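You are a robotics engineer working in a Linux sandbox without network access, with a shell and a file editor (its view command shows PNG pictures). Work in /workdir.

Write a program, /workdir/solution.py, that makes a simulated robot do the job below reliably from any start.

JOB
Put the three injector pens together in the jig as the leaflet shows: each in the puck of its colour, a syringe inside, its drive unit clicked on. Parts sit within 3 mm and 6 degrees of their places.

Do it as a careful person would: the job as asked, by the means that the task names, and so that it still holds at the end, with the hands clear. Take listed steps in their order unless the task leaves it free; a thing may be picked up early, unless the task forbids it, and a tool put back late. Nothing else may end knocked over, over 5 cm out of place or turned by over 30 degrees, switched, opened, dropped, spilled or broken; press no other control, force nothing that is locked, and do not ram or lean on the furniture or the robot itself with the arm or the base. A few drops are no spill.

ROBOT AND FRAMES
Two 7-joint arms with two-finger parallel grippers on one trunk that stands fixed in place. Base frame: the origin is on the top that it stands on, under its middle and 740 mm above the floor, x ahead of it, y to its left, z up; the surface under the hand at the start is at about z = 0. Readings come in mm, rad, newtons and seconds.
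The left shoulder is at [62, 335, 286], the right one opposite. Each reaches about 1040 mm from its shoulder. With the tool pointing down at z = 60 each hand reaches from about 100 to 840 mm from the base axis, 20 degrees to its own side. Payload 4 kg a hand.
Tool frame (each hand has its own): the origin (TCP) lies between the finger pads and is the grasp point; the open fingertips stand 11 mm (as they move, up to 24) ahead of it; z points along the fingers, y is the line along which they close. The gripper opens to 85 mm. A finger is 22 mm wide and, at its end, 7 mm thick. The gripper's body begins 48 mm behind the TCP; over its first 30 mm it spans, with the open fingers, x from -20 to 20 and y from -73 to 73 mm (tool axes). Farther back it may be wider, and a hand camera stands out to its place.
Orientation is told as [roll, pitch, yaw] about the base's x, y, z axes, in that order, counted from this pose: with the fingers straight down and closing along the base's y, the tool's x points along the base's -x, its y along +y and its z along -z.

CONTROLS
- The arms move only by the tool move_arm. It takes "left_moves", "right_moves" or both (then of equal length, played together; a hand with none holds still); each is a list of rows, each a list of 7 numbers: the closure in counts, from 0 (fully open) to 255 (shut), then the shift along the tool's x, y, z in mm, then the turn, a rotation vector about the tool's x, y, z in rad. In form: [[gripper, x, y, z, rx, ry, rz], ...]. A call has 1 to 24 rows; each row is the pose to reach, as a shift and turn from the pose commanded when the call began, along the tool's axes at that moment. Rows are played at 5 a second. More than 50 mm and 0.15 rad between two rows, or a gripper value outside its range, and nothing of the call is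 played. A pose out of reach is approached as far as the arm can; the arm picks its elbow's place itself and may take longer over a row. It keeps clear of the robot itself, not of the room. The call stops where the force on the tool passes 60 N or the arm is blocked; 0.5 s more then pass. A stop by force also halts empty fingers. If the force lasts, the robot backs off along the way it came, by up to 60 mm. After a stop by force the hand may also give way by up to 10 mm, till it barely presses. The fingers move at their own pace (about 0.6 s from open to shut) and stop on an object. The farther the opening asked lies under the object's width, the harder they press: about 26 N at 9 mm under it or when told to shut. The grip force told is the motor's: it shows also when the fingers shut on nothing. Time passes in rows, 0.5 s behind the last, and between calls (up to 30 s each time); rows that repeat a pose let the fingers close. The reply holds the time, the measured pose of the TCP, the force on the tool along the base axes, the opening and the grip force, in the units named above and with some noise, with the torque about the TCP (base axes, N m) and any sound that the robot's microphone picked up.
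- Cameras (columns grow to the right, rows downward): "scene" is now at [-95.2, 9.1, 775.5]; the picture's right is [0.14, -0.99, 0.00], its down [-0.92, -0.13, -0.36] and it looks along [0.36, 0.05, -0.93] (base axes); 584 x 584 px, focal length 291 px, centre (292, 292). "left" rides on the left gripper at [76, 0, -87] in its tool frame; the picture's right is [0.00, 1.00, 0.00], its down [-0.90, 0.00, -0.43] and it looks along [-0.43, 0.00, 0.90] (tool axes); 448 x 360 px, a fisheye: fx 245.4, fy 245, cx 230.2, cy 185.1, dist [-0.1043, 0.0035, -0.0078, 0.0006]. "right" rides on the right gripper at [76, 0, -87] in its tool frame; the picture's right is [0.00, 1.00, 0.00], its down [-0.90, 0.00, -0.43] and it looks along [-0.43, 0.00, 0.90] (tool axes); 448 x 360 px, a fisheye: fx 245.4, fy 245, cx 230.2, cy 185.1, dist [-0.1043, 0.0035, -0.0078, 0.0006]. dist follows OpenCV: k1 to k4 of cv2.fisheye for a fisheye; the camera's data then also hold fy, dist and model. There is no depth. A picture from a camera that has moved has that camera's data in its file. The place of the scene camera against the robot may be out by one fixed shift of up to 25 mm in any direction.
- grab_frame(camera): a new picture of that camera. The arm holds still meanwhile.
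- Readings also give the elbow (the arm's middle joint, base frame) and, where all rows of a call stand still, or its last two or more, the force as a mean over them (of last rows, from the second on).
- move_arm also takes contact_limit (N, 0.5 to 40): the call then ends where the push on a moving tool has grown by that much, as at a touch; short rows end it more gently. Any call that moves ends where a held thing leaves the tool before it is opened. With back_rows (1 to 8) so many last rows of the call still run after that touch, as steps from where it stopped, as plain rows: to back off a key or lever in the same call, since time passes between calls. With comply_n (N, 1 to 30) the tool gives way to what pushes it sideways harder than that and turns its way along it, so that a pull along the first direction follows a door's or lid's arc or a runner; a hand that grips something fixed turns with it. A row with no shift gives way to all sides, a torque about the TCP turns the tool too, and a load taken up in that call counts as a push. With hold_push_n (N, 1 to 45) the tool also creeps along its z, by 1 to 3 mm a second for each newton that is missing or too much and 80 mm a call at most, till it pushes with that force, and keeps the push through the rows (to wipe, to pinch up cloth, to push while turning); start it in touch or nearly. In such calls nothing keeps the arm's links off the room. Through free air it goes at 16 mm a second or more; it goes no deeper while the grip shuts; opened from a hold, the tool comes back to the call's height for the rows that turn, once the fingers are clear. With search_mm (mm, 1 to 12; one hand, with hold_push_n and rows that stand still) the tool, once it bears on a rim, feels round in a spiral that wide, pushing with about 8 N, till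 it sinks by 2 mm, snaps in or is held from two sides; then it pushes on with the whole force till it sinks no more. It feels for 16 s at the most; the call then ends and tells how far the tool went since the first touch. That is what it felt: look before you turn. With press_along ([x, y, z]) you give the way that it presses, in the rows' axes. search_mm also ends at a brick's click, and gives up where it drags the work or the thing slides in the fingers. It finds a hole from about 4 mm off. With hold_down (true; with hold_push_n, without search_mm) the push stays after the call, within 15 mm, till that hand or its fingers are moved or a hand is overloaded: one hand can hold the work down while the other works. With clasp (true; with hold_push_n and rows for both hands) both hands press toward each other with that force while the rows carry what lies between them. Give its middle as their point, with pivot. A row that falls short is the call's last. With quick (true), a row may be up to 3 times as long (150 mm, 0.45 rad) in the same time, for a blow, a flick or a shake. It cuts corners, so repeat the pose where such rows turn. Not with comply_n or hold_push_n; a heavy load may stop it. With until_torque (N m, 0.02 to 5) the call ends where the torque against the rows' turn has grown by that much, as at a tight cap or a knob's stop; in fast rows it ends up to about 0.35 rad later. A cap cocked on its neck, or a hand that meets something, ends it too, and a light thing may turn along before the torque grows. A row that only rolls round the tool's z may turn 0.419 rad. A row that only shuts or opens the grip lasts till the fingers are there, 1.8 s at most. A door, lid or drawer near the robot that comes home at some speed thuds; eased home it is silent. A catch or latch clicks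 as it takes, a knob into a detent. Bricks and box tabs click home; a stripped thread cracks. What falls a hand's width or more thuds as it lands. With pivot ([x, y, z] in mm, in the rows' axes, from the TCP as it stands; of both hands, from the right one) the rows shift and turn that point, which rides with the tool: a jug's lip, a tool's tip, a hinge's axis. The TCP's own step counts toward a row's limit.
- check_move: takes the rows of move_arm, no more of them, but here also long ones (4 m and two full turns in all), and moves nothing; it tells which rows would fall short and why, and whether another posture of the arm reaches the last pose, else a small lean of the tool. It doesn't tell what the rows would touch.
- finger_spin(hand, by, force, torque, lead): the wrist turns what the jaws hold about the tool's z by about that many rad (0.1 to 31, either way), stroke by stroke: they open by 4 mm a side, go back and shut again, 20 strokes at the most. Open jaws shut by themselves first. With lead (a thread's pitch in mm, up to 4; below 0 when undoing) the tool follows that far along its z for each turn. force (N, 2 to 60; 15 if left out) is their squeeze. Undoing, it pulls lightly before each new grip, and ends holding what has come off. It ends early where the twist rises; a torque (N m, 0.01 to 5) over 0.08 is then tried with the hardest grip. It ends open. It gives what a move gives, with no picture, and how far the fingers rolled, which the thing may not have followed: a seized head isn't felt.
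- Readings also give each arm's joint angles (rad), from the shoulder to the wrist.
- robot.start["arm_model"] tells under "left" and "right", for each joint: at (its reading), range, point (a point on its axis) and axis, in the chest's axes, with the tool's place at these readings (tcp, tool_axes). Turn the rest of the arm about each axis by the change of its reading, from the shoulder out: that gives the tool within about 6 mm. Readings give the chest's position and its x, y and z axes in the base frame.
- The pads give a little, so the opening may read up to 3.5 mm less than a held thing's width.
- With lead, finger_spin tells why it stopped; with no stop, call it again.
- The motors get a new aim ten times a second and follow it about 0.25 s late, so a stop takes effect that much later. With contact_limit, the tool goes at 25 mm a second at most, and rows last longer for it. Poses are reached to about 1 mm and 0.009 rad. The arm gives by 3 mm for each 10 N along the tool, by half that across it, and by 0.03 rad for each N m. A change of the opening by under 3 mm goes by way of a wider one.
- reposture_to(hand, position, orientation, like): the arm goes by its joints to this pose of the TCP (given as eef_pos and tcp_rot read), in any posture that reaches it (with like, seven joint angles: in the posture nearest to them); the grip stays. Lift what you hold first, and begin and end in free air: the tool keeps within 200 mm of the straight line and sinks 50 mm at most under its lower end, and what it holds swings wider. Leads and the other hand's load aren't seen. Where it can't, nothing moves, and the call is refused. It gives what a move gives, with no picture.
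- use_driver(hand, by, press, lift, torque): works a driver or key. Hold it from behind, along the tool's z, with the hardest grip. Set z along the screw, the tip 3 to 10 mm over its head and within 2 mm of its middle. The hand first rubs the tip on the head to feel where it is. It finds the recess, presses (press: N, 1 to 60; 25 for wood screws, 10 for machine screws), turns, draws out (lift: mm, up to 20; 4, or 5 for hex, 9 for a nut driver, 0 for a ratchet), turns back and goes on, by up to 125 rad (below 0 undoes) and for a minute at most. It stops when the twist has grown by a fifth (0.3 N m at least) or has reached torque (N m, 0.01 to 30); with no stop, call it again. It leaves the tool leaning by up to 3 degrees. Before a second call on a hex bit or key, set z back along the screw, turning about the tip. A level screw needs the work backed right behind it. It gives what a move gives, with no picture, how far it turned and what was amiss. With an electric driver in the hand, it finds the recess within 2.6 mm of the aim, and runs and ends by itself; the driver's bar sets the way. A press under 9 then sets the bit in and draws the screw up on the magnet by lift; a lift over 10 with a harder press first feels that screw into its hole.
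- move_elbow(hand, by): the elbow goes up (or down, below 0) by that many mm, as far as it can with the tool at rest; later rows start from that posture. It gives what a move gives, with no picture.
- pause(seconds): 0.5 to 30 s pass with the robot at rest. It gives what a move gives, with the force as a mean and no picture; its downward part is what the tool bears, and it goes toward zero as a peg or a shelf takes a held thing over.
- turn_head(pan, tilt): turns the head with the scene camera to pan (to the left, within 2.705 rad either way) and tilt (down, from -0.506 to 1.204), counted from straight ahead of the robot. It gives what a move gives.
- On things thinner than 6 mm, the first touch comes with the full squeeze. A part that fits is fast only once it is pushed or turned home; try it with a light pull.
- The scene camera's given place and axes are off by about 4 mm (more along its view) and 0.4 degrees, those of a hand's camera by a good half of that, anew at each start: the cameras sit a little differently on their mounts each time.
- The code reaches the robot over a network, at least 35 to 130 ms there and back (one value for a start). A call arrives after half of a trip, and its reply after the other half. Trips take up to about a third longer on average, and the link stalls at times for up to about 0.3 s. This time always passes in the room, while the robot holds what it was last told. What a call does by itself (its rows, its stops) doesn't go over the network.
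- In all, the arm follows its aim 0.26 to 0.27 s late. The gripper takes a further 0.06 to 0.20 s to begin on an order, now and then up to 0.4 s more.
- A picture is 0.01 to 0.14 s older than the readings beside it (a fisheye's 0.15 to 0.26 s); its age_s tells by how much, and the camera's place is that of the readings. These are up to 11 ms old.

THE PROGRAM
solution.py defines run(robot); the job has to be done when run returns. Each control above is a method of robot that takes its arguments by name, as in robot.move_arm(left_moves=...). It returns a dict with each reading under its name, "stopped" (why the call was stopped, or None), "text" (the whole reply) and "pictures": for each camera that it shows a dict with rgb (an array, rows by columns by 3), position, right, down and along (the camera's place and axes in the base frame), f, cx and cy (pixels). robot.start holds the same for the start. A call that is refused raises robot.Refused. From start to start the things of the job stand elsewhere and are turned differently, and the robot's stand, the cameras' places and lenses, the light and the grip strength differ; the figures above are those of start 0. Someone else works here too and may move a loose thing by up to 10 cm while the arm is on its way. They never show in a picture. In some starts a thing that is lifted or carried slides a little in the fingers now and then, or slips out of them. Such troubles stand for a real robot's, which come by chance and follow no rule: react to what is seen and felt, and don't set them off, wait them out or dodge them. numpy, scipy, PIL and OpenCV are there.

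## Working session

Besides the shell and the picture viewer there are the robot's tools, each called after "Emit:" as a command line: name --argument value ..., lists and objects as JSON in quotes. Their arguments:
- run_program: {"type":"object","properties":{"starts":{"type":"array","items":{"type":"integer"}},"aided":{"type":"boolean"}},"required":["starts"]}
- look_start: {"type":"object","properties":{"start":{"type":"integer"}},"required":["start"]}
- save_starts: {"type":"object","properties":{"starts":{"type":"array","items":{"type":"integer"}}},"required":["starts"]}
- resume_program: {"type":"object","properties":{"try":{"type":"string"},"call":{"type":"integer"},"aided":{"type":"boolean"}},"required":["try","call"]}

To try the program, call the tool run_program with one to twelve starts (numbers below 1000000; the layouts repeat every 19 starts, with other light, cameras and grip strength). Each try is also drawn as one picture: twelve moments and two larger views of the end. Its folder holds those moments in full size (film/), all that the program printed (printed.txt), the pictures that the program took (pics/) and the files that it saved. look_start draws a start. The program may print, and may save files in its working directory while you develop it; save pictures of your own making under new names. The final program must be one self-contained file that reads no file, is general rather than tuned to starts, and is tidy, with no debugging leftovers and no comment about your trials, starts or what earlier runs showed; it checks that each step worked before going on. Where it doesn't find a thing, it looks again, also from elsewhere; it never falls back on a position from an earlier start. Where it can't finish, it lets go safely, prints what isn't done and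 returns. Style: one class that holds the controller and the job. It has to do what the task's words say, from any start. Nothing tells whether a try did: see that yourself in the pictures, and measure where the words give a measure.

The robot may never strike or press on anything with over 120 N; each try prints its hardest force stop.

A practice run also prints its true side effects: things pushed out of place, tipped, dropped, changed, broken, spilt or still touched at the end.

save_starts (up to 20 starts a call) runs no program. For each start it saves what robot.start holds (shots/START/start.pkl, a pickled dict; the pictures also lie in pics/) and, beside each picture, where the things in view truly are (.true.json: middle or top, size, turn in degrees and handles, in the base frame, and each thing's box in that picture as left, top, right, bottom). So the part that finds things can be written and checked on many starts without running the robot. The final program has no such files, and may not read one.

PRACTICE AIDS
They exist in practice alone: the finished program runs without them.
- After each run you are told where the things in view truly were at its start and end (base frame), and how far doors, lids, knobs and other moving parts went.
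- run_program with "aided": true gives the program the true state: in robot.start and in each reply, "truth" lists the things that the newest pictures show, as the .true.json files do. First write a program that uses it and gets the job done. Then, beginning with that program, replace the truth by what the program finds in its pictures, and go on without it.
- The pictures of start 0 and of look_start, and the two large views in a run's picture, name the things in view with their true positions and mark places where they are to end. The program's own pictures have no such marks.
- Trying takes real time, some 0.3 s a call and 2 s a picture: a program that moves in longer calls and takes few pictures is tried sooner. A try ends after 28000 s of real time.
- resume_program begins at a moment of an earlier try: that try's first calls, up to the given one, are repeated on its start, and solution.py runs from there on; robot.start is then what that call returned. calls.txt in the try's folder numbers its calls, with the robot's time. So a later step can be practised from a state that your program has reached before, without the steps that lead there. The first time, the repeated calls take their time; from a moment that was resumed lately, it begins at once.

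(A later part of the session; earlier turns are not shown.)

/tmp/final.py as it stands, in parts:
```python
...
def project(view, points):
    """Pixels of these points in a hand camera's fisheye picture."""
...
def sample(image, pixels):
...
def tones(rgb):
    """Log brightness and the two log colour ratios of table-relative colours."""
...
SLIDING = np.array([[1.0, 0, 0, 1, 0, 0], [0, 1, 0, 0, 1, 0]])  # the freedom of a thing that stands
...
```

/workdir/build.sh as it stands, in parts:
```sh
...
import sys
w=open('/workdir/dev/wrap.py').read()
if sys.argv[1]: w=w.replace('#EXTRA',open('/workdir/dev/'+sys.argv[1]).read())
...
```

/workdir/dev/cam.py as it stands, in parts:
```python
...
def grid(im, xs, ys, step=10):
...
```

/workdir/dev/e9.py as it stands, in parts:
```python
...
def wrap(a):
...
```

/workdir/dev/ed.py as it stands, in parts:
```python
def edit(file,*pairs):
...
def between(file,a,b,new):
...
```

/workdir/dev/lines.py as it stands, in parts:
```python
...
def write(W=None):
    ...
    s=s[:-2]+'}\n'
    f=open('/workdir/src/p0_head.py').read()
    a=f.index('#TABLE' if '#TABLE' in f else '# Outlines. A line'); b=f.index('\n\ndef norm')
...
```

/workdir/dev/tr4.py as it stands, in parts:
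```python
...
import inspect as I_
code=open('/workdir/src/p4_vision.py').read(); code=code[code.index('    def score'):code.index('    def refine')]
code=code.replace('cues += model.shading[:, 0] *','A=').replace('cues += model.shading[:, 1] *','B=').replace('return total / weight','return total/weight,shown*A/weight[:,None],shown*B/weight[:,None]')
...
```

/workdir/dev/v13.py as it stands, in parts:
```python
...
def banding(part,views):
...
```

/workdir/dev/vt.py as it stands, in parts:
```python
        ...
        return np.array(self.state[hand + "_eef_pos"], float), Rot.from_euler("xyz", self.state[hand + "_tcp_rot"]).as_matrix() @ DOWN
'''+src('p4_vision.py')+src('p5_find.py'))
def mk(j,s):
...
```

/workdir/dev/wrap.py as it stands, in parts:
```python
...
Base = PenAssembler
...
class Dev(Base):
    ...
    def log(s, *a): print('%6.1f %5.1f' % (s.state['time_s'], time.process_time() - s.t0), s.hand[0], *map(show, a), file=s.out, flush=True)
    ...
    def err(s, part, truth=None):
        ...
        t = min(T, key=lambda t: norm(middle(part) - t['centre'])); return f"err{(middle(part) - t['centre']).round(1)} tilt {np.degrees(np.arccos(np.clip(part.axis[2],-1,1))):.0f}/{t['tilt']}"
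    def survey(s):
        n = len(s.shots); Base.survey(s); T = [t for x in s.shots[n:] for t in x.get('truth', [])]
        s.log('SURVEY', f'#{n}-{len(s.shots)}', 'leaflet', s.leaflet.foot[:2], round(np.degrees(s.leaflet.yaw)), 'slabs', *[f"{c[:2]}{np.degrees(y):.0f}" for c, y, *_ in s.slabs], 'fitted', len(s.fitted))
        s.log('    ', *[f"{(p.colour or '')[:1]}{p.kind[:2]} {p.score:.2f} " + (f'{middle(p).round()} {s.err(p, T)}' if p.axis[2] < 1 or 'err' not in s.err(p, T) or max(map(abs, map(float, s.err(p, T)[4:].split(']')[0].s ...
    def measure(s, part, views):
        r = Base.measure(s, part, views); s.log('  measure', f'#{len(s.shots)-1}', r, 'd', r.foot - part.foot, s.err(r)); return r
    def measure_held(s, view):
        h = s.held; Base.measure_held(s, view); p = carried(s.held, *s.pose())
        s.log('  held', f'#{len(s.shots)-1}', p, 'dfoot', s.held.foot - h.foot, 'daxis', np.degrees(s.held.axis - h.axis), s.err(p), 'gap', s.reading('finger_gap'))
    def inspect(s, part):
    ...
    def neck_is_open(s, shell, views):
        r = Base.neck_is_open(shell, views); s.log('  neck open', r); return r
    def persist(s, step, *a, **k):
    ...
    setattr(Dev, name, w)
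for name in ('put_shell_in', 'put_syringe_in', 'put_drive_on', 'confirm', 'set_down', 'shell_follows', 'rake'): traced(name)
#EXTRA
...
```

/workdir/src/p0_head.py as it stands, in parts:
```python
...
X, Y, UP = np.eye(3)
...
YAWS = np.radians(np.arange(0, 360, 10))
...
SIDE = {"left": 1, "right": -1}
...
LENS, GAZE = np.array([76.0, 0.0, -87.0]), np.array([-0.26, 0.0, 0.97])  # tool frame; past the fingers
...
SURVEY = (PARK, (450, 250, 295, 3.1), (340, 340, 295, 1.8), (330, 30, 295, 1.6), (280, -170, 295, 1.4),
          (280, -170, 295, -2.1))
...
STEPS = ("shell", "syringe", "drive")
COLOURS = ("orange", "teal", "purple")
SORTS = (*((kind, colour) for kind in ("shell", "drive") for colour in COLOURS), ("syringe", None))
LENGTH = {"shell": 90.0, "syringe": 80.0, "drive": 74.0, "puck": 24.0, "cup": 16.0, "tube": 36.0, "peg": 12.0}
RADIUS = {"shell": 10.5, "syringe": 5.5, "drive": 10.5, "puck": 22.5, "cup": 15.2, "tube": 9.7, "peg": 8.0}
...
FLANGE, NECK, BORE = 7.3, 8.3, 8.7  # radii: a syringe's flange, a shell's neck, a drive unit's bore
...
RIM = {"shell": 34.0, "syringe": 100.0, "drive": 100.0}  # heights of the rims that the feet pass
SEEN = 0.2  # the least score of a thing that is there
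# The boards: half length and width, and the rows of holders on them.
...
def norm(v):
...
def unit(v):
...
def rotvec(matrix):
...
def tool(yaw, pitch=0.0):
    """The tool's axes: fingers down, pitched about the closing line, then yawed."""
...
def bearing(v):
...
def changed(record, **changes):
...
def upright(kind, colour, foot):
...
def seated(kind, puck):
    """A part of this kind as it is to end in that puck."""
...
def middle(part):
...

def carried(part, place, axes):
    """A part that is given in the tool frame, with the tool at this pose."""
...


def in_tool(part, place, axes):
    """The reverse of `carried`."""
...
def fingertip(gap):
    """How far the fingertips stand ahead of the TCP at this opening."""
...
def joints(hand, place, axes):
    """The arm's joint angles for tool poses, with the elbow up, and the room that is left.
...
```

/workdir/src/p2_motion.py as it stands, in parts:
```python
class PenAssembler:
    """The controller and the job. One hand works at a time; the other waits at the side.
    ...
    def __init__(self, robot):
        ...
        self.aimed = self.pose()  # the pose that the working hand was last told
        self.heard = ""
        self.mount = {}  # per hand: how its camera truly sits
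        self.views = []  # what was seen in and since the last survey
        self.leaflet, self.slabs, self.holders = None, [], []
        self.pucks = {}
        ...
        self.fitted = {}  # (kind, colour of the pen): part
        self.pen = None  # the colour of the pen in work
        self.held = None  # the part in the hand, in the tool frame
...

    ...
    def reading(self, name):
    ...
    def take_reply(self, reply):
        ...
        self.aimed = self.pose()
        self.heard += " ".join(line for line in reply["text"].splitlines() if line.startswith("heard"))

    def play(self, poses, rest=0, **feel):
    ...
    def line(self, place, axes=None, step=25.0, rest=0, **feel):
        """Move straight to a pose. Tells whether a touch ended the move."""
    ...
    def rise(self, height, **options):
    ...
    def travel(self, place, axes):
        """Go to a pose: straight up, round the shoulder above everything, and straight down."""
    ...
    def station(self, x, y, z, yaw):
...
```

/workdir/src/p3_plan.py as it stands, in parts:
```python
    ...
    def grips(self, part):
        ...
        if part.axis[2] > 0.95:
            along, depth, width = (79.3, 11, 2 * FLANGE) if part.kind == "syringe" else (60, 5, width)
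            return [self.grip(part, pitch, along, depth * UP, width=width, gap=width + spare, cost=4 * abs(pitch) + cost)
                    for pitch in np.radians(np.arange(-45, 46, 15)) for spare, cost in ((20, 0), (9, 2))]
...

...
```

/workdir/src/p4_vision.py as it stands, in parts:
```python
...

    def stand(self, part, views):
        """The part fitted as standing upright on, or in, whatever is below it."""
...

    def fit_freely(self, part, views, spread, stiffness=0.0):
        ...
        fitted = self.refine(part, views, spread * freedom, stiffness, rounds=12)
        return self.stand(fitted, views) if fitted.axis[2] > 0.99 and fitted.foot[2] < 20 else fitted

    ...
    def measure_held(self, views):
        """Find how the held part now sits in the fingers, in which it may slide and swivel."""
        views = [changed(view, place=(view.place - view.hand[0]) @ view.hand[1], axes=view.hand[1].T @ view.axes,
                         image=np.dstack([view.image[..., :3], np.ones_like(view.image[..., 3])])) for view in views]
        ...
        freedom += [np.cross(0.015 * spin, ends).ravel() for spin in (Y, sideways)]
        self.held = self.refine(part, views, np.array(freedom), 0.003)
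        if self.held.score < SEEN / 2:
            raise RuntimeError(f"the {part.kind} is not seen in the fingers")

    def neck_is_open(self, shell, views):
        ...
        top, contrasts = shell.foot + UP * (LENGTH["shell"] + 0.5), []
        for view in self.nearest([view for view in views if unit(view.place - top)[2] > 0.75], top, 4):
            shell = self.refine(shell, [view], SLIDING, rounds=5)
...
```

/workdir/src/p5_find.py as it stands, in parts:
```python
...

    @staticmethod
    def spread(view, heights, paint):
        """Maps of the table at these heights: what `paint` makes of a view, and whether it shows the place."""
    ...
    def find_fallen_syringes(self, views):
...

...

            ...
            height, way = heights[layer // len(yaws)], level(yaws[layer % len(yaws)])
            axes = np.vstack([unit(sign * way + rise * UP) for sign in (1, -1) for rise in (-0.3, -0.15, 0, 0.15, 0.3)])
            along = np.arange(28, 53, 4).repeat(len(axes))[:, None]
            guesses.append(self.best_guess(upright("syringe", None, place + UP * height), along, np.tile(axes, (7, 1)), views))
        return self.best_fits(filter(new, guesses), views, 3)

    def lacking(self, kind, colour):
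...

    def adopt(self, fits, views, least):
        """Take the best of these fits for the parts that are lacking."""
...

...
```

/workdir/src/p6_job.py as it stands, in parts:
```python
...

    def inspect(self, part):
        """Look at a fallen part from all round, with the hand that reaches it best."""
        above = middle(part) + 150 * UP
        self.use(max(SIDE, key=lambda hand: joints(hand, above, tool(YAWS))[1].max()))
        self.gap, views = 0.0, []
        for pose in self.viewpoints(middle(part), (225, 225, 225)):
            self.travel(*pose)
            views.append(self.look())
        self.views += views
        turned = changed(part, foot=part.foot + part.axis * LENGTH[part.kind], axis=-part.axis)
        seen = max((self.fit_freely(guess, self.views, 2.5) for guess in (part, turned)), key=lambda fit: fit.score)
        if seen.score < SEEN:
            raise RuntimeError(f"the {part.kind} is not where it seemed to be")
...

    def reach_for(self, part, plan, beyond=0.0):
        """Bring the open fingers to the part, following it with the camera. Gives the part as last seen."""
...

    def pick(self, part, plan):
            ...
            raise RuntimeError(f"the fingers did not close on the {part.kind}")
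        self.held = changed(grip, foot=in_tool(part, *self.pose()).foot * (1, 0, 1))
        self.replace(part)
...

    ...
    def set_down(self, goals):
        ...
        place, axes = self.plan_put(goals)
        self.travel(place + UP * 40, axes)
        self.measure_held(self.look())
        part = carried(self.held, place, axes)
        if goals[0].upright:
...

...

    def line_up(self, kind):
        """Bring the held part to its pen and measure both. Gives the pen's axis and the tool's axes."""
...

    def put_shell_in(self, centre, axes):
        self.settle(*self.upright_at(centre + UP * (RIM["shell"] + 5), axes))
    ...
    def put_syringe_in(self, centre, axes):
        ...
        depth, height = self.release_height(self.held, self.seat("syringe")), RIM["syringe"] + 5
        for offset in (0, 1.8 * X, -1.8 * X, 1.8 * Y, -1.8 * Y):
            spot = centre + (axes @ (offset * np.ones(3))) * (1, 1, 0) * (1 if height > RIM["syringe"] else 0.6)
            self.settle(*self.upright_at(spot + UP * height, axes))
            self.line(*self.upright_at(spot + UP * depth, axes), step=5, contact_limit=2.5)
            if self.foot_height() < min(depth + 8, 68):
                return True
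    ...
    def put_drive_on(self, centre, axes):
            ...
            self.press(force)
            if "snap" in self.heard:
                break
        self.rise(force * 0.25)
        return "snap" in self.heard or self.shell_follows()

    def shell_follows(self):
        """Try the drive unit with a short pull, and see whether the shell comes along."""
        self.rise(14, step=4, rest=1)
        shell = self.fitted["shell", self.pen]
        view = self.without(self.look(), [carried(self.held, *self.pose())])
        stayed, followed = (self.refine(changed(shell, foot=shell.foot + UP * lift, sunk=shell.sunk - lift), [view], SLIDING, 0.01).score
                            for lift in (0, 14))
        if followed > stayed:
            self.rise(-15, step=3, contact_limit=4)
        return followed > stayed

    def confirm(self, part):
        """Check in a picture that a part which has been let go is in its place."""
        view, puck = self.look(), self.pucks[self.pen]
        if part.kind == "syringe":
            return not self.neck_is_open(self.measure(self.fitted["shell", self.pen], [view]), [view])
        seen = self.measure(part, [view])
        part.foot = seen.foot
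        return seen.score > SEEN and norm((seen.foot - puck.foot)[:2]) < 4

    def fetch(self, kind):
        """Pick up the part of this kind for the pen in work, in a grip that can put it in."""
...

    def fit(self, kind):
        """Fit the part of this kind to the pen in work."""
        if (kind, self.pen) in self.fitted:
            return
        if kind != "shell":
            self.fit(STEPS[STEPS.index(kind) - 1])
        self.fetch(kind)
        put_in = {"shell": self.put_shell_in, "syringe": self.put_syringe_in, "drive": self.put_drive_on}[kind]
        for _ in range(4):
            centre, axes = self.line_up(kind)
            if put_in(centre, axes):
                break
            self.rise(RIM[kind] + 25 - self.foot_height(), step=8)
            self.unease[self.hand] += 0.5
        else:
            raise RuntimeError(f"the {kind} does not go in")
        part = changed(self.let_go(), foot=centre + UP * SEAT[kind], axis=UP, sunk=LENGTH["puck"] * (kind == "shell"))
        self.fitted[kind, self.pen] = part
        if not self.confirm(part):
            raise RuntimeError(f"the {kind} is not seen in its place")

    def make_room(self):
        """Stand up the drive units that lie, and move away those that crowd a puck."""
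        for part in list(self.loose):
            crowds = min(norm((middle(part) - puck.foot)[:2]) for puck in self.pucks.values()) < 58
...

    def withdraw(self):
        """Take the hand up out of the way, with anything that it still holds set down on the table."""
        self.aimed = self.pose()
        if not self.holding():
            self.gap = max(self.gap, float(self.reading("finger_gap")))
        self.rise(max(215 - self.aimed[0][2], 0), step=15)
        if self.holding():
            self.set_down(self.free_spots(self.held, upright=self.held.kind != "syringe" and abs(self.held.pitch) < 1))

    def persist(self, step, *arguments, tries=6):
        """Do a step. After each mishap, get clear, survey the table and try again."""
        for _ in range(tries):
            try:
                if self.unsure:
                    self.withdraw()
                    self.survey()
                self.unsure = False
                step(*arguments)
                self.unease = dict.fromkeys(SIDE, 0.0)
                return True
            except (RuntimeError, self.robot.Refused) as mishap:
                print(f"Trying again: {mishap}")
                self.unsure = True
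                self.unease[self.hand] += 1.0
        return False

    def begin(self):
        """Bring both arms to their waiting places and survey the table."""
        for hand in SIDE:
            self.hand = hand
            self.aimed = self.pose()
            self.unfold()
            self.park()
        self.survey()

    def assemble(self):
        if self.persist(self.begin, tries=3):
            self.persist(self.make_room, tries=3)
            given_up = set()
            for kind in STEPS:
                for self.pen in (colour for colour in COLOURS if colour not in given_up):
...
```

```bash
cd /workdir && python - <<'P'
import sys; sys.path.insert(0,'dev')
from ed import *
# ---- p0
edit('p0_head.py',('def carried(part','''def reversed_part(part):
    """The part turned end for end."""
    return changed(part, foot=part.foot + part.axis * LENGTH[part.kind], axis=-part.axis)


def carried(part'''))
# ---- p2
edit('p2_motion.py',('        self.heard = ""\n',''),
 ('''        self.leaflet, self.slabs''','''        self.first_views = []  # the first survey's views, without the parts
        self.leaflet, self.slabs'''),
 ('''        self.pen = None  #''','''        self.clicked = set()  # the colours of the pens whose drive unit has clicked on
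        self.pen = None  #'''),
 ('''        self.heard += " ".join(line for line in reply["text"].splitlines() if line.startswith("heard"))
''','''        snapped = any(line.startswith("heard") and "snap" in line for line in reply["text"].splitlines())
        if snapped and self.held and self.held.kind == "drive":
            self.clicked.add(self.held.colour)
'''))
# ---- p3
edit('p3_plan.py',('(79.3, 11, 2 * FLANGE)','(79.3, 7, 2 * FLANGE)'),('cost=4 * abs(pitch) + cost)','cost=5 * abs(pitch) + 2 * pitch + cost)'))
# ---- p4
edit('p4_vision.py',('''    @staticmethod
    def aim(view, mount):''','''    def look_from(self, poses):
        views = []
        for pose in poses:
            self.travel(*pose)
            views.append(self.look())
        return views

    def look_round(self, target):
        """Close views of a place from all sides, with the hand that reaches it best."""
        self.use(max(SIDE, key=lambda hand: joints(hand, target + 150 * UP, tool(YAWS))[1].max() + 0.2 * (hand == self.hand)))
        self.gap = 0.0
        return self.look_from(self.viewpoints(target, (225, 225, 225)))

    def look_at_jig(self):
        self.gap = 0.0
        centre = np.mean([puck.foot for puck in self.pucks.values()], axis=0) + UP * LENGTH["puck"]
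        return self.look_from(self.viewpoints(centre, (250, 215, 290, 215)))

    @staticmethod
    def aim(view, mount):'''),
('''    def stand(self, part, views):''','''    def banding(self, syringe, views):
        """How much darker and less green the syringe's cap and stopper look than its glass."""
        along = np.arange(2.0, 79.0)
        rubber = (along < 24) | (abs(along - 66.5) < 5.5)
        core = syringe.foot + np.outer(along, syringe.axis)
        seen = np.mean([tones(sample(view.image, project(view, core[None])))[0] for view in self.nearest(views, core[38])], axis=0)
        return (seen[rubber].mean(0) - seen[~rubber].mean(0)) @ (-1, 3, 3)

    def stand(self, part, views):'''),
('''        return self.stand(fitted, views) if fitted''','''        if part.kind == "syringe":
            fitted.score += 0.25 * np.clip(self.banding(fitted, views) - 0.2, -0.3, 0.2)
        return self.stand(fitted, views) if fitted'''),
('''"""Find how the held part now sits in the fingers, in which it may slide and swivel."""
''','''"""Find how the held part now sits in the fingers, in which it may slide and swivel. Tells if it is seen."""
        if not self.holding():
            raise RuntimeError("the fingers are empty")
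'''),
('''        self.held = self.refine(part, views, np.array(freedom), 0.003)
        if self.held.score < SEEN / 2:
            raise RuntimeError(f"the {part.kind} is not seen in the fingers")
''','''        part = self.refine(part, views, np.array(freedom), 0.003)
        if part.score > SEEN / 2:
            self.held = part
        return part.score > SEEN / 2
'''),
('''        for view in self.nearest([view for view in views if unit(view.place - top)[2] > 0.75], top, 4):''',
 '''        for view in sorted(self.nearest(views, top), key=lambda view: -unit(view.place - top)[2])[:3]:'''))
# ---- p5
edit('p5_find.py',('''            axes = np.vstack([unit(sign * way + rise * UP) for sign in (1, -1) for rise in (-0.3, -0.15, 0, 0.15, 0.3)])
            along = np.arange(28, 53, 4).repeat(len(axes))[:, None]
            guesses.append(self.best_guess(upright("syringe", None, place + UP * height), along, np.tile(axes, (7, 1)), views))
        return self.best_fits(filter(new, guesses), views, 3)
''','''            along, rise = (grid.reshape(-1, 1) for grid in np.meshgrid(np.arange(28, 53, 4), np.linspace(-0.3, 0.3, 5)))
            guesses += [self.best_guess(upright("syringe", None, place + UP * height), along, unit(sign * way + rise * UP), views)
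                        for sign in (1, -1)]
        return self.best_fits(filter(new, guesses), views, 5)

    def search(self, kind, colour, views):
        """Fits of such a part anywhere in the views, beside the things that are already found."""
        views = [self.without(view, [*self.pucks.values(), *self.fitted.values(), *self.loose]) for view in views]
        return self.find_coloured(kind, colour, views) if colour else self.find_fallen_syringes(views)
'''))
between('p5_find.py','    def adopt',None,'''    def adopt(self, fits):
        """Take the best of these fits for the parts that are lacking."""
        for part in sorted(fits, key=lambda part: -part.score):
            apart = all(norm(middle(part) - middle(other)) > 12 for other in (*self.fitted.values(), *self.loose))
            if apart and self.lacking(part.kind, part.colour) and self.has_its_colour(part, self.views):
                self.loose.append(part)

    def check_pens(self):
        """See what is in the pucks. Gives the drive units that sit on their pens without having clicked."""
        known, self.fitted, unclicked = self.fitted, {}, []
        for colour, puck in self.pucks.items():
            shell, drive = (self.refine(seated(kind, puck), self.views, SLIDING, 0.002) for kind in ("shell", "drive"))
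            capped = drive.score > SEEN and self.has_its_colour(drive, self.views)
            if capped or shell.score > SEEN:
                self.fitted["shell", colour] = seated("shell", puck) if capped else shell
                if capped or ("syringe", colour) in known or colour == self.pen and not self.neck_is_open(shell, self.views):
                    self.fitted["syringe", colour] = seated("syringe", puck)
            if capped and colour in self.clicked:
                self.fitted["drive", colour] = drive
            elif capped:
                unclicked.append(drive)
        return unclicked

    def find_parts(self, convincing):
        """Find all parts: in the pens, in the holders, where they last were, or else anywhere."""
        guesses = [upright(kind, colour, holder.foot) for kind, colour in SORTS for holder in self.holders
                   if (kind, holder.kind) in (("shell", "cup"), ("syringe", "tube"))]
        fits = self.check_pens() + [self.measure(part, self.views) for part in self.loose]
        fits += [self.stand(guess, self.views) for guess in guesses if self.has_its_colour(guess, self.views)]
        self.loose = []
        self.adopt(part for part in fits if part.score > SURE)
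        for sorts in (SORTS[:-1], SORTS[-1:]):
            fits += [part for sort in sorts if self.lacking(*sort) for part in self.search(*sort, self.views)]
            self.adopt(part for part in fits if (part.kind, part.colour) in sorts and convincing(part))

    def look_closer(self):
        """Look from all round at each part that lies or is hardly seen, and find the parts anew."""
        spots = []

        def examined(part):
            return any(norm(middle(part) - spot) < 45 for spot in spots)

        for _ in range(5):
            self.find_parts(lambda part: part.score > (SEEN if examined(part) else SEEN / 2))
            doubtful = [part for part in self.loose if (part.axis[2] < 1 or part.score < SURE) and not examined(part)]
            if not doubtful:
                break
            spots.append(middle(doubtful[0]))
            self.views += self.look_round(spots[-1])
        self.loose = [part for part in self.loose if part.score > SEEN]

    def survey(self, again=False):
        """Look over the table and find everything.

        The second hand is spared if the first sees all. When looking again, both look, from other places.
        """
        stray = self.random.uniform((-40, 0, -0.4), (30, 50, 0.4)) * again
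        self.views = []
        for hand in sorted(SIDE, key=lambda hand: hand != self.hand):
            if self.views and self.first_views and not again:
                self.find_parts(lambda part: part.score > SURE)
                if not any(self.lacking(*sort) for sort in SORTS):
                    break
            self.use(hand)
            self.gap = 0.0
            views = self.look_from(self.station(x + stray[0], y - np.sign(y) * stray[1], z, yaw + stray[2])
                                   for x, y, z, yaw in SURVEY)
            self.find_leaflet(self.views + views)
            if not self.mount:
                self.find_pucks(views)
            views += self.look_at_jig()
            if hand not in self.mount:
                self.calibrate(views)
            self.views += views
            self.find_boards(self.views)
        self.look_closer()
        self.first_views = self.first_views or [self.without(view, self.loose, 8.0) for view in self.views]
''')
edit('p0_head.py',('SEEN = 0.2  # the least score of a thing that is there','SEEN, SURE = 0.2, 0.28  # scores: the least of a thing that is there, and one that leaves no doubt'))
# ---- p6
between('p6_job.py','    def inspect','    def reach_for','''    def inspect(self, part):
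        """Look at a fallen part from all round, and find how it lies."""
        self.views = self.look_round(middle(part))
        self.replace(part)
        fits = [self.fit_freely(guess, self.views, 2.5) for guess in (part, reversed_part(part))]
        fits += [fit for fit in self.search(part.kind, part.colour, self.views) if norm(middle(fit) - middle(part)) < 110]
        seen = max(fits, key=lambda fit: fit.score)
        if seen.score < SEEN:
            raise RuntimeError(f"the {part.kind} is not where it seemed to be")
        return self.replace(part, seen)

''')
edit('p6_job.py',('''self.held = changed(grip, foot=in_tool(part, *self.pose()).foot * (1, 0, 1))''','''self.held = changed(grip, foot=in_tool(part, *self.pose()).foot * (1, 0, 1), firm=part.axis[2] == 1)'''),
('''        self.travel(place + UP * 40, axes)
        self.measure_held(self.look())
''','''        self.travel(place + UP * 70, axes)
        views = [self.look()]
        self.rise(-25, rest=1)
        self.measure_held(views + [self.look()])
'''),
('''        self.heard = ""
''',''),
('''            if "snap" in self.heard:
                break
        self.rise(force * 0.25)
        return "snap" in self.heard or self.shell_follows()
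''','''            if self.pen in self.clicked:
                break
        self.rise(force * 0.25)
        return self.pen in self.clicked or self.shell_follows()
'''),
('''            spot = centre + (axes @ (offset * np.ones(3))) * (1, 1, 0) * (1 if height > RIM["syringe"] else 0.6)''','''            spot = centre + axes @ offset * (1, 1, 0) * (1 if height > RIM["syringe"] else 0.6)'''),
('for offset in (0, 1.8 * X,','for offset in (0 * X, 1.8 * X,'),
('if self.foot_height() < min(depth + 8, 68):','if self.foot_height() < min(depth + 6, 72):'))
between('p6_job.py','    def line_up','    def put_shell_in','''    def view_of_rim(self, rim, axes, height):
        """A view with the held part so high over the rim, and so far back that it does not hide it."""
        place, axes = self.upright_at(rim + UP * height, axes)
        edges = np.array([self.held.foot + RADIUS[self.held.kind] * X, [11, 0, fingertip(0)]]) - LENS
        for _ in range(24):
            if bearing(((rim - place) @ axes - LENS)[::-2]) < bearing(edges[:, ::-2]).max() + 0.07:
                place = place - 5 * unit(axes[:, 0] * (1, 1, 0))
        if norm(place - self.aimed[0]) < 45 and norm(rotvec(axes @ self.aimed[1].T)) < 0.7:
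            self.line(place, axes, rest=1)
        else:
            self.travel(place, axes)
        return self.look()

    def line_up(self, kind):
        """Bring the held part to its pen and measure both. Gives the pen's axis and the tool's axes, or None."""
        goal = self.seat(kind)
        base = self.pucks[self.pen] if kind == "shell" else self.fitted["shell", self.pen]
        _, axes = self.plan_put([goal])
        rim = np.array([*goal.place[:2], goal.rim])
        for _ in range(3):
            views = [self.view_of_rim(rim, axes, height) for height in (68, 45)]
            axes = self.upright_at(rim, axes)[1]
            if not self.measure_held(views):
                return None
            if norm(self.upright_at(rim, axes)[1] - axes).max() < 0.08:
                break
        seen = self.measure(base, [self.without(view, [carried(self.held, *view.hand)]) for view in views])
        if seen.score < 0.7 * SEEN or norm((seen.foot - rim)[:2]) > 6:
            return None
        self.line(*self.upright_at(seen.foot * (1, 1, 0) + UP * (goal.rim + 25), axes), step=12)
        return seen.foot * (1, 1, 0), axes

''')
between('p6_job.py','    def shell_follows','    def fetch','''    def shell_follows(self):
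        """Try the drive unit with a short pull, and see whether the shell comes along."""
        self.rise(14, step=4, rest=1)
        shell = self.fitted["shell", self.pen]
        view = self.without(self.look(), [carried(self.held, *self.pose())])
        stayed, followed = self.score(shell, shell.foot + np.outer((0, 14), UP), np.array([UP, UP]), [view])
        if followed > stayed:
            self.clicked.add(self.pen)
            self.rise(-15, step=3, contact_limit=4)
        return followed > stayed

    def confirm(self, part):
        """Check in a picture that a part which has been let go is in its place. Gives it as seen, or None."""
        if part.kind == "syringe":
            poses = self.viewpoints(part.foot + UP * LENGTH["syringe"], (180,) * 5)
            views = self.look_from(sorted(poses, key=lambda pose: norm(pose[1] - self.aimed[1]).max())[:1]) or [self.look()]
            return None if self.neck_is_open(self.measure(self.fitted["shell", self.pen], views), views) else part
        seen = self.measure(part, [self.look()])
        return seen if seen.score > SEEN and norm(seen.foot - part.foot) < 4 else None

''')
between('p6_job.py','    def fit(self','    def make_room','''    def fit(self, kind):
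        """Fit the part of this kind to the pen in work."""
        if (kind, self.pen) in self.fitted:
            return
        if kind != "shell":
            self.fit(STEPS[STEPS.index(kind) - 1])
        self.fetch(kind)
        put_in = {"shell": self.put_shell_in, "syringe": self.put_syringe_in, "drive": self.put_drive_on}[kind]
        for _ in range(5):
            lined_up = self.line_up(kind)
            if lined_up and put_in(*lined_up):
                break
            self.rise(max(RIM[kind] + 25 - self.foot_height(), 0), step=8)
            self.held.firm = self.held.firm and not lined_up
            self.unease[self.hand] += 0.7
        else:
            raise RuntimeError(f"the {kind} does not go in")
        self.let_go()
        part = self.confirm(seated(kind, self.pucks[self.pen]))
        if not part:
            raise RuntimeError(f"the {kind} is not seen in its place")
        self.fitted[kind, self.pen] = part

''')
between('p6_job.py','    def withdraw',None,'''    def withdraw(self):
        """Take the hand up out of the way, with anything that it still holds set down on the table."""
        self.aimed = self.pose()
        if not self.holding():
            self.held, self.gap = None, max(self.gap, float(self.reading("finger_gap")))
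        elif self.held.kind == "drive" and self.held.colour in self.clicked:
            self.let_go()
        self.rise(max(215 - self.aimed[0][2], 0), step=15)
        if self.held:
            self.set_down(self.free_spots(self.held, upright=self.held.kind != "syringe" and abs(self.held.pitch) < 1))

    def persist(self, step, *arguments, tries=6):
        """Do a step. After each mishap, get clear, survey the table and try again."""
        for attempt in range(tries):
            try:
                if self.unsure:
                    self.withdraw()
                    self.survey(again=attempt > 1)
                self.unsure = False
                step(*arguments)
                self.unease = dict.fromkeys(SIDE, 0.0)
                return True
            except (RuntimeError, ValueError, self.robot.Refused) as mishap:
                print(f"Mishap: {mishap}")
                self.unsure = True
                self.unease[self.hand] += 1.0
        return False

    def begin(self):
        """Bring both arms to their waiting places and survey the table."""
        if self.first_views:
            return
        for hand in SIDE:
            self.hand = hand
            self.aimed = self.pose()
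            self.unfold()
            self.park()
        self.survey()

    def review(self):
        """Look the pens over, and do again what is not as it was left."""
        done, self.views = list(self.fitted), self.look_at_jig()
        self.check_pens()
        if any(step not in self.fitted for step in done):
            self.survey()
            for kind, self.pen in done:
                self.fit(kind)

    def finish(self):
        """Leave both hands empty and clear."""
        self.withdraw()
        self.park()

    def assemble(self):
        if self.persist(self.begin, tries=3):
            self.persist(self.make_room, tries=3)
            pens = list(COLOURS)
            for kind in STEPS:
                for self.pen in list(pens):
                    if not self.persist(self.fit, kind):
                        pens.remove(self.pen)
            self.persist(self.review, tries=2)
        for _ in range(3):
            self.unsure = False
            if self.persist(self.finish, tries=1):
                break
        missing = [f"{colour} {kind}" for kind in STEPS for colour in COLOURS if (kind, colour) not in self.fitted]
        print("Not fitted: " + ", ".join(missing) if missing else "All three pens are assembled.")


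def run(robot):
    PenAssembler(robot).assemble()
''')
w=open('dev/wrap.py').read()
w=w.replace('''    def survey(s):
        n = len(s.shots); Base.survey(s);''','''    def survey(s, again=False):
        n = len(s.shots); Base.survey(s, again);''')
w=w.replace('''    def measure(s, part, views):
        r = Base.measure(s, part, views); s.log(''','''    def find_parts(s, c):
        Base.find_parts(s, c); s.log('  find_parts', len(s.fitted), len(s.loose), *[p for p in s.loose if p.axis[2] < 1 or p.score < SURE])
    def measure(s, part, views):
        r = Base.measure(s, part, views)
        if views is not s.views: s.log(''').replace("s.err(r)); return r\n    def measure_held","s.err(r))\n        return r\n    def measure_held")
w=w.replace("h = s.held; Base.measure_held(s, view);","h = s.held; r = Base.measure_held(s, view);").replace("'gap', s.reading('finger_gap'))","'gap', s.reading('finger_gap'), '' if r else 'NOT SEEN'); return r")
w=w.replace("Base.neck_is_open(shell, views)","Base.neck_is_open(s, shell, views)")
w=w.replace("for name in ('put_shell_in',","for name in ('review', 'put_shell_in',")
open('dev/wrap.py','w').write(w)
P
./build.sh dev; sed -n 25,50p dev/wrap.py | cut -c1-160; python -m pyflakes /tmp/final.py 2>&1 | head
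```

```text
1405 /tmp/final.py
    def look(s):
        v = Base.look(s); g = s.robot.last; s.truth = g.get('truth', [])
        tag = '/'.join(f.name for f in traceback.extract_stack()[-5:-1] if f.name != 'w')
        s.shots.append({**{k: x for k, x in s.state.items() if k not in ('pictures', 'text')}, **g, 'tag': tag, 'hand': s.hand, 'held': s.held and vars(s.held),
        return v
    def err(s, part, truth=None):
        T = [t for t in (truth or s.truth) if part.kind in t['name'] and 'board' not in t['name'] and (part.colour or '') in t['name']]
        if not T: return ''
        t = min(T, key=lambda t: norm(middle(part) - t['centre'])); return f"err{(middle(part) - t['centre']).round(1)} tilt {np.degrees(np.arccos(np.clip(part.
    def survey(s, again=False):
        n = len(s.shots); Base.survey(s, again); T = [t for x in s.shots[n:] for t in x.get('truth', [])]
        s.log('SURVEY', f'#{n}-{len(s.shots)}', 'leaflet', s.leaflet.foot[:2], round(np.degrees(s.leaflet.yaw)), 'slabs', *[f"{c[:2]}{np.degrees(y):.0f}" for c,
        s.log('    ', *[f"{(p.colour or '')[:1]}{p.kind[:2]} {p.score:.2f} " + (f'{middle(p).round()} {s.err(p, T)}' if p.axis[2] < 1 or 'err' not in s.err(p, T
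    def find_parts(s, c):
        Base.find_parts(s, c); s.log('  find_parts', len(s.fitted), len(s.loose), *[p for p in s.loose if p.axis[2] < 1 or p.score < SURE])
    def measure(s, part, views):
        r = Base.measure(s, part, views)
        if views is not s.views: s.log('  measure', f'#{len(s.shots)-1}', r, 'd', r.foot - part.foot, s.err(r))
        return r
    def measure_held(s, view):
        h = s.held; r = Base.measure_held(s, view); p = carried(s.held, *s.pose())
        s.log('  held', f'#{len(s.shots)-1}', p, 'dfoot', s.held.foot - h.foot, 'daxis', np.degrees(s.held.axis - h.axis), s.err(p), 'gap', s.reading('finger_ga
    def inspect(s, part):
        r = Base.inspect(s, part); s.log('inspect', f'#{len(s.shots)-1}', part, r, s.err(r)); return r
    def reach_for(s, part, plan, *a):
        g = plan.grip; s.log('RAKE' if a else 'PICK', part, plan.hand, getattr(plan, 'shift', ''), f'gap {g.gap:.0f}', f'cost {plan.cost:.1f} pitch {np.degrees(
python3.13: No module named pyflakes
```

Emit:
run_program --starts '[3,7,9,18]' --aided true

```text
start 3: the program ran to its end; ended at 605 s after 336 calls; force stops 0; side effects: none; picture: runs/021_start3/film.png
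truly, at the start (base frame, mm): orange pen shell middle [299.0, 253.0, 57.0], turned 81.0 degrees; filled pen syringe middle [379.0, 311.0, 52.0], turned 81.0 degrees; teal pen shell middle [230.0, 263.0, 57.0], turned 81.0 degrees; filled pen syringe middle [310.0, 322.0, 52.0], turned 81.0 degrees; purple pen shell middle [369.0, 242.0, 57.0], turned 81.0 degrees; filled pen syringe middle [241.0, 332.0, 52.0], turned 81.0 degrees; orange drive unit middle [417.0, -321.0, 10.0], turned -160.0 degrees; teal drive unit middle [337.0, 55.0, 47.0], turned 22.0 degrees; purple drive unit middle [242.0, 84.0, 37.0], turned -74.0 degrees; leaflet middle [580.0, -36.0, 133.0], turned -90.0 degrees; shell board middle [305.0, 287.0, 24.0], turned -99.0 degrees; drive unit board middle [309.0, -237.0, 12.0], turned -93.0 degrees
truly, at the end (base frame, mm): orange pen shell middle [320.0, 85.0, 55.0], turned 69.0 degrees; filled pen syringe middle [320.0, -85.0, 62.0], turned 31.0 degrees; teal pen shell middle [320.0, 0.0, 55.0], turned 55.0 degrees; filled pen syringe middle [321.0, 0.0, 62.0], turned 56.0 degrees; purple pen shell middle [320.0, -85.0, 55.0], turned 62.0 degrees; orange drive unit middle [320.0, 85.0, 125.0], turned 139.0 degrees; teal drive unit middle [320.0, 0.0, 125.0], turned 11.0 degrees; purple drive unit middle [320.0, -85.0, 125.0], turned -104.0 degrees; test vial middle [355.0, 803.0, 39.0], turned 90.0 degrees; spacer sleeve middle [310.0, -795.0, 35.0], turned 90.0 degrees; test vial middle [420.0, 803.0, 39.0], turned 90.0 degrees; test vial middle [290.0, 803.0, 39.0], turned 90.0 degrees; spacer sleeve middle [255.0, -795.0, 35.0], turned 90.0 degrees; spacer sleeve middle [310.0, -855.0, 35.0], turned 90.0 degrees; test vial middle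 [355.0, 865.0, 39.0], turned 90.0 degrees; test vial middle [420.0, 865.0, 39.0], turned 90.0 degrees
All three pens are assembled.

start 7: the program ran to its end; ended at 590 s after 312 calls; force stops 0; side effects: none; picture: runs/021_start7/film.png
truly, at the start (base frame, mm): orange pen shell middle [284.0, 234.0, 57.0], turned 112.0 degrees; filled pen syringe middle [322.0, 326.0, 52.0], turned 112.0 degrees; teal pen shell middle [219.0, 208.0, 57.0], turned 112.0 degrees; filled pen syringe middle [257.0, 299.0, 52.0], turned 112.0 degrees; purple pen shell middle [348.0, 261.0, 57.0], turned 112.0 degrees; filled pen syringe middle [192.0, 272.0, 52.0], turned 112.0 degrees; orange drive unit middle [426.0, -234.0, 49.0], turned 175.0 degrees; teal drive unit middle [497.0, 150.0, 37.0], turned 24.0 degrees; purple drive unit middle [317.0, -115.0, 16.0], turned -152.0 degrees; shell board middle [270.0, 267.0, 24.0], turned -68.0 degrees; drive unit board middle [376.0, -196.0, 12.0], turned -96.0 degrees; leaflet middle [626.0, 64.0, 133.0], turned -90.0 degrees
truly, at the end (base frame, mm): orange pen shell middle [370.0, 135.0, 55.0], turned 93.0 degrees; teal pen shell middle [370.0, 50.0, 55.0], turned 83.0 degrees; purple pen shell middle [371.0, -35.0, 55.0], turned 114.0 degrees; orange drive unit middle [370.0, 135.0, 125.0], turned -145.0 degrees; teal drive unit middle [370.0, 50.0, 125.0], turned 23.0 degrees; purple drive unit middle [370.0, -35.0, 125.0], turned -10.0 degrees; spacer sleeve middle [360.0, -745.0, 35.0], turned 90.0 degrees; spacer sleeve middle [305.0, -745.0, 35.0], turned 90.0 degrees; spacer sleeve middle [360.0, -805.0, 35.0], turned 90.0 degrees; spacer sleeve middle [305.0, -805.0, 35.0], turned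 90.0 degrees; spacer board middle [250.0, -775.0, 16.0], turned -90.0 degrees; test vial middle [405.0, 853.0, 39.0], turned 90.0 degrees; test vial middle [340.0, 853.0, 39.0], turned 90.0 degrees; test vial middle [470.0, 853.0, 39.0], turned 90.0 degrees; test vial middle [405.0, 915.0, 39.0], turned 90.0 degrees; test vial middle [340.0, 915.0, 39.0], turned 90.0 degrees
All three pens are assembled.

start 9: the program ran to its end; ended at 671 s after 346 calls; force stops 0; side effects: none; picture: runs/021_start9/film.png
truly, at the start (base frame, mm): orange pen shell middle [329.0, 244.0, 57.0], turned 120.0 degrees; filled pen syringe middle [356.0, 339.0, 52.0], turned 120.0 degrees; teal pen shell middle [269.0, 209.0, 57.0], turned 120.0 degrees; filled pen syringe middle [295.0, 304.0, 52.0], turned 120.0 degrees; purple pen shell middle [390.0, 278.0, 57.0], turned 120.0 degrees; filled pen syringe middle [234.0, 270.0, 52.0], turned 120.0 degrees; orange drive unit middle [397.0, -91.0, 10.0], turned -89.0 degrees; teal drive unit middle [251.0, -61.0, 37.0], turned 157.0 degrees; purple drive unit middle [248.0, -309.0, 37.0], turned -31.0 degrees; leaflet middle [577.0, 72.0, 133.0], turned -87.0 degrees; drive unit board middle [350.0, -230.0, 12.0], turned -90.0 degrees; shell board middle [312.0, 274.0, 24.0], turned -60.0 degrees
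truly, at the end (base frame, mm): orange pen shell middle [320.0, 85.0, 55.0], turned 124.0 degrees; filled pen syringe middle [321.0, -85.0, 62.0], turned 48.0 degrees; teal pen shell middle [320.0, 0.0, 55.0], turned 112.0 degrees; filled pen syringe middle [320.0, 0.0, 62.0], turned 109.0 degrees; purple pen shell middle [321.0, -85.0, 55.0], turned 140.0 degrees; orange drive unit middle [320.0, 85.0, 125.0], turned -31.0 degrees; teal drive unit middle [320.0, 0.0, 125.0], turned 147.0 degrees; purple drive unit middle [321.0, -85.0, 125.0], turned -11.0 degrees; spacer sleeve middle [310.0, -795.0, 35.0], turned 90.0 degrees; test vial middle [290.0, 803.0, 39.0], turned 90.0 degrees; spacer sleeve middle [255.0, -795.0, 35.0], turned 90.0 degrees; spacer sleeve middle [310.0, -855.0, 35.0], turned 90.0 degrees; test vial middle [290.0, 865.0, 39.0], turned 90.0 degrees; spacer sleeve middle [255.0, -855.0, 35.0], turned 90.0 degrees; spacer board middle [200.0, -825.0, 16.0], turned -90.0 degrees; shell board middle [312.0, 274.0, 24.0], turned -60.0 degrees
All three pens are assembled.

start 18: the program ran to its end; ended at 1266 s after 619 calls; force stops 2, the hardest at 60 N; side effects: none; picture: runs/021_start18/film.png
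truly, at the start (base frame, mm): orange pen shell middle [248.0, 185.0, 57.0], turned 91.0 degrees; filled pen syringe middle [317.0, 255.0, 52.0], turned 91.0 degrees; teal pen shell middle [178.0, 184.0, 57.0], turned 91.0 degrees; filled pen syringe middle [247.0, 255.0, 52.0], turned 91.0 degrees; purple pen shell middle [318.0, 185.0, 57.0], turned 91.0 degrees; filled pen syringe middle [177.0, 254.0, 52.0], turned 91.0 degrees; orange drive unit middle [246.0, -93.0, 47.0], turned 30.0 degrees; teal drive unit middle [242.0, -9.0, 47.0], turned -73.0 degrees; purple drive unit middle [378.0, -136.0, 37.0], turned 142.0 degrees; leaflet middle [525.0, 10.0, 133.0], turned -89.0 degrees; shell board middle [247.0, 220.0, 24.0], turned -89.0 degrees; drive unit board middle [300.0, -280.0, 12.0], turned -90.0 degrees
truly, at the end (base frame, mm): orange pen shell middle [270.0, 35.0, 55.0], turned 70.0 degrees; filled pen syringe middle [269.0, -135.0, 62.0], turned 125.0 degrees; teal pen shell middle [270.0, -50.0, 55.0], turned 52.0 degrees; filled pen syringe middle [270.0, -50.0, 62.0], turned 57.0 degrees; purple pen shell middle [270.0, -135.0, 55.0], turned 66.0 degrees; filled pen syringe middle [270.0, 35.0, 62.0], turned 71.0 degrees; orange drive unit middle [412.0, -221.0, 10.0], turned -85.0 degrees; teal drive unit middle [270.0, -50.0, 125.0], turned -70.0 degrees; purple drive unit middle [270.0, -135.0, 125.0], turned 152.0 degrees; test vial middle [240.0, 753.0, 39.0], turned 90.0 degrees; test vial middle [240.0, 815.0, 39.0], turned 90.0 degrees; spacer sleeve middle [260.0, -845.0, 35.0], turned 90.0 degrees; spacer sleeve middle [205.0, -845.0, 35.0], turned 90.0 degrees; spacer sleeve middle [260.0, -905.0, 35.0], turned 90.0 degrees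; drive unit board middle [300.0, -280.0, 12.0], turned -90.0 degrees; spacer sleeve middle [205.0, -905.0, 35.0], turned 90.0 degrees
solution.py:1455: RuntimeWarning: invalid value encountered in arccos
  g = plan.grip; s.log('RAKE' if a else 'PICK', part, plan.hand, getattr(plan, 'shift', ''), f'gap {g.gap:.0f}', f'cost {plan.cost:.1f} pitch {np.degrees(g.pitch):.0f} contact {g.contact} s {(g.contact - g.foot) @ g.axis:.0f} lean {np.degrees(np.arccos(-plan.axes[2,2])):.0f}')
Mishap: stopped in row 17 (right hand): the held thing left the tool; the commanded pose is now the measured one
Mishap: the arm fell short of its aim
Mishap: the arm fell short of its aim
Mishap: stopped in row 17 (left hand): the force on the tool passed its limit at 60 N (the readings are from after the stop); the commanded pose is now the measured one
Mishap: the fingers met something on the way to the drive
Mishap: stopped in row 17 (left hand): the force on the tool passed its limit at 60 N (the readings are from after the stop); the commanded pose is now the measured one
Not fitted: orange drive
```

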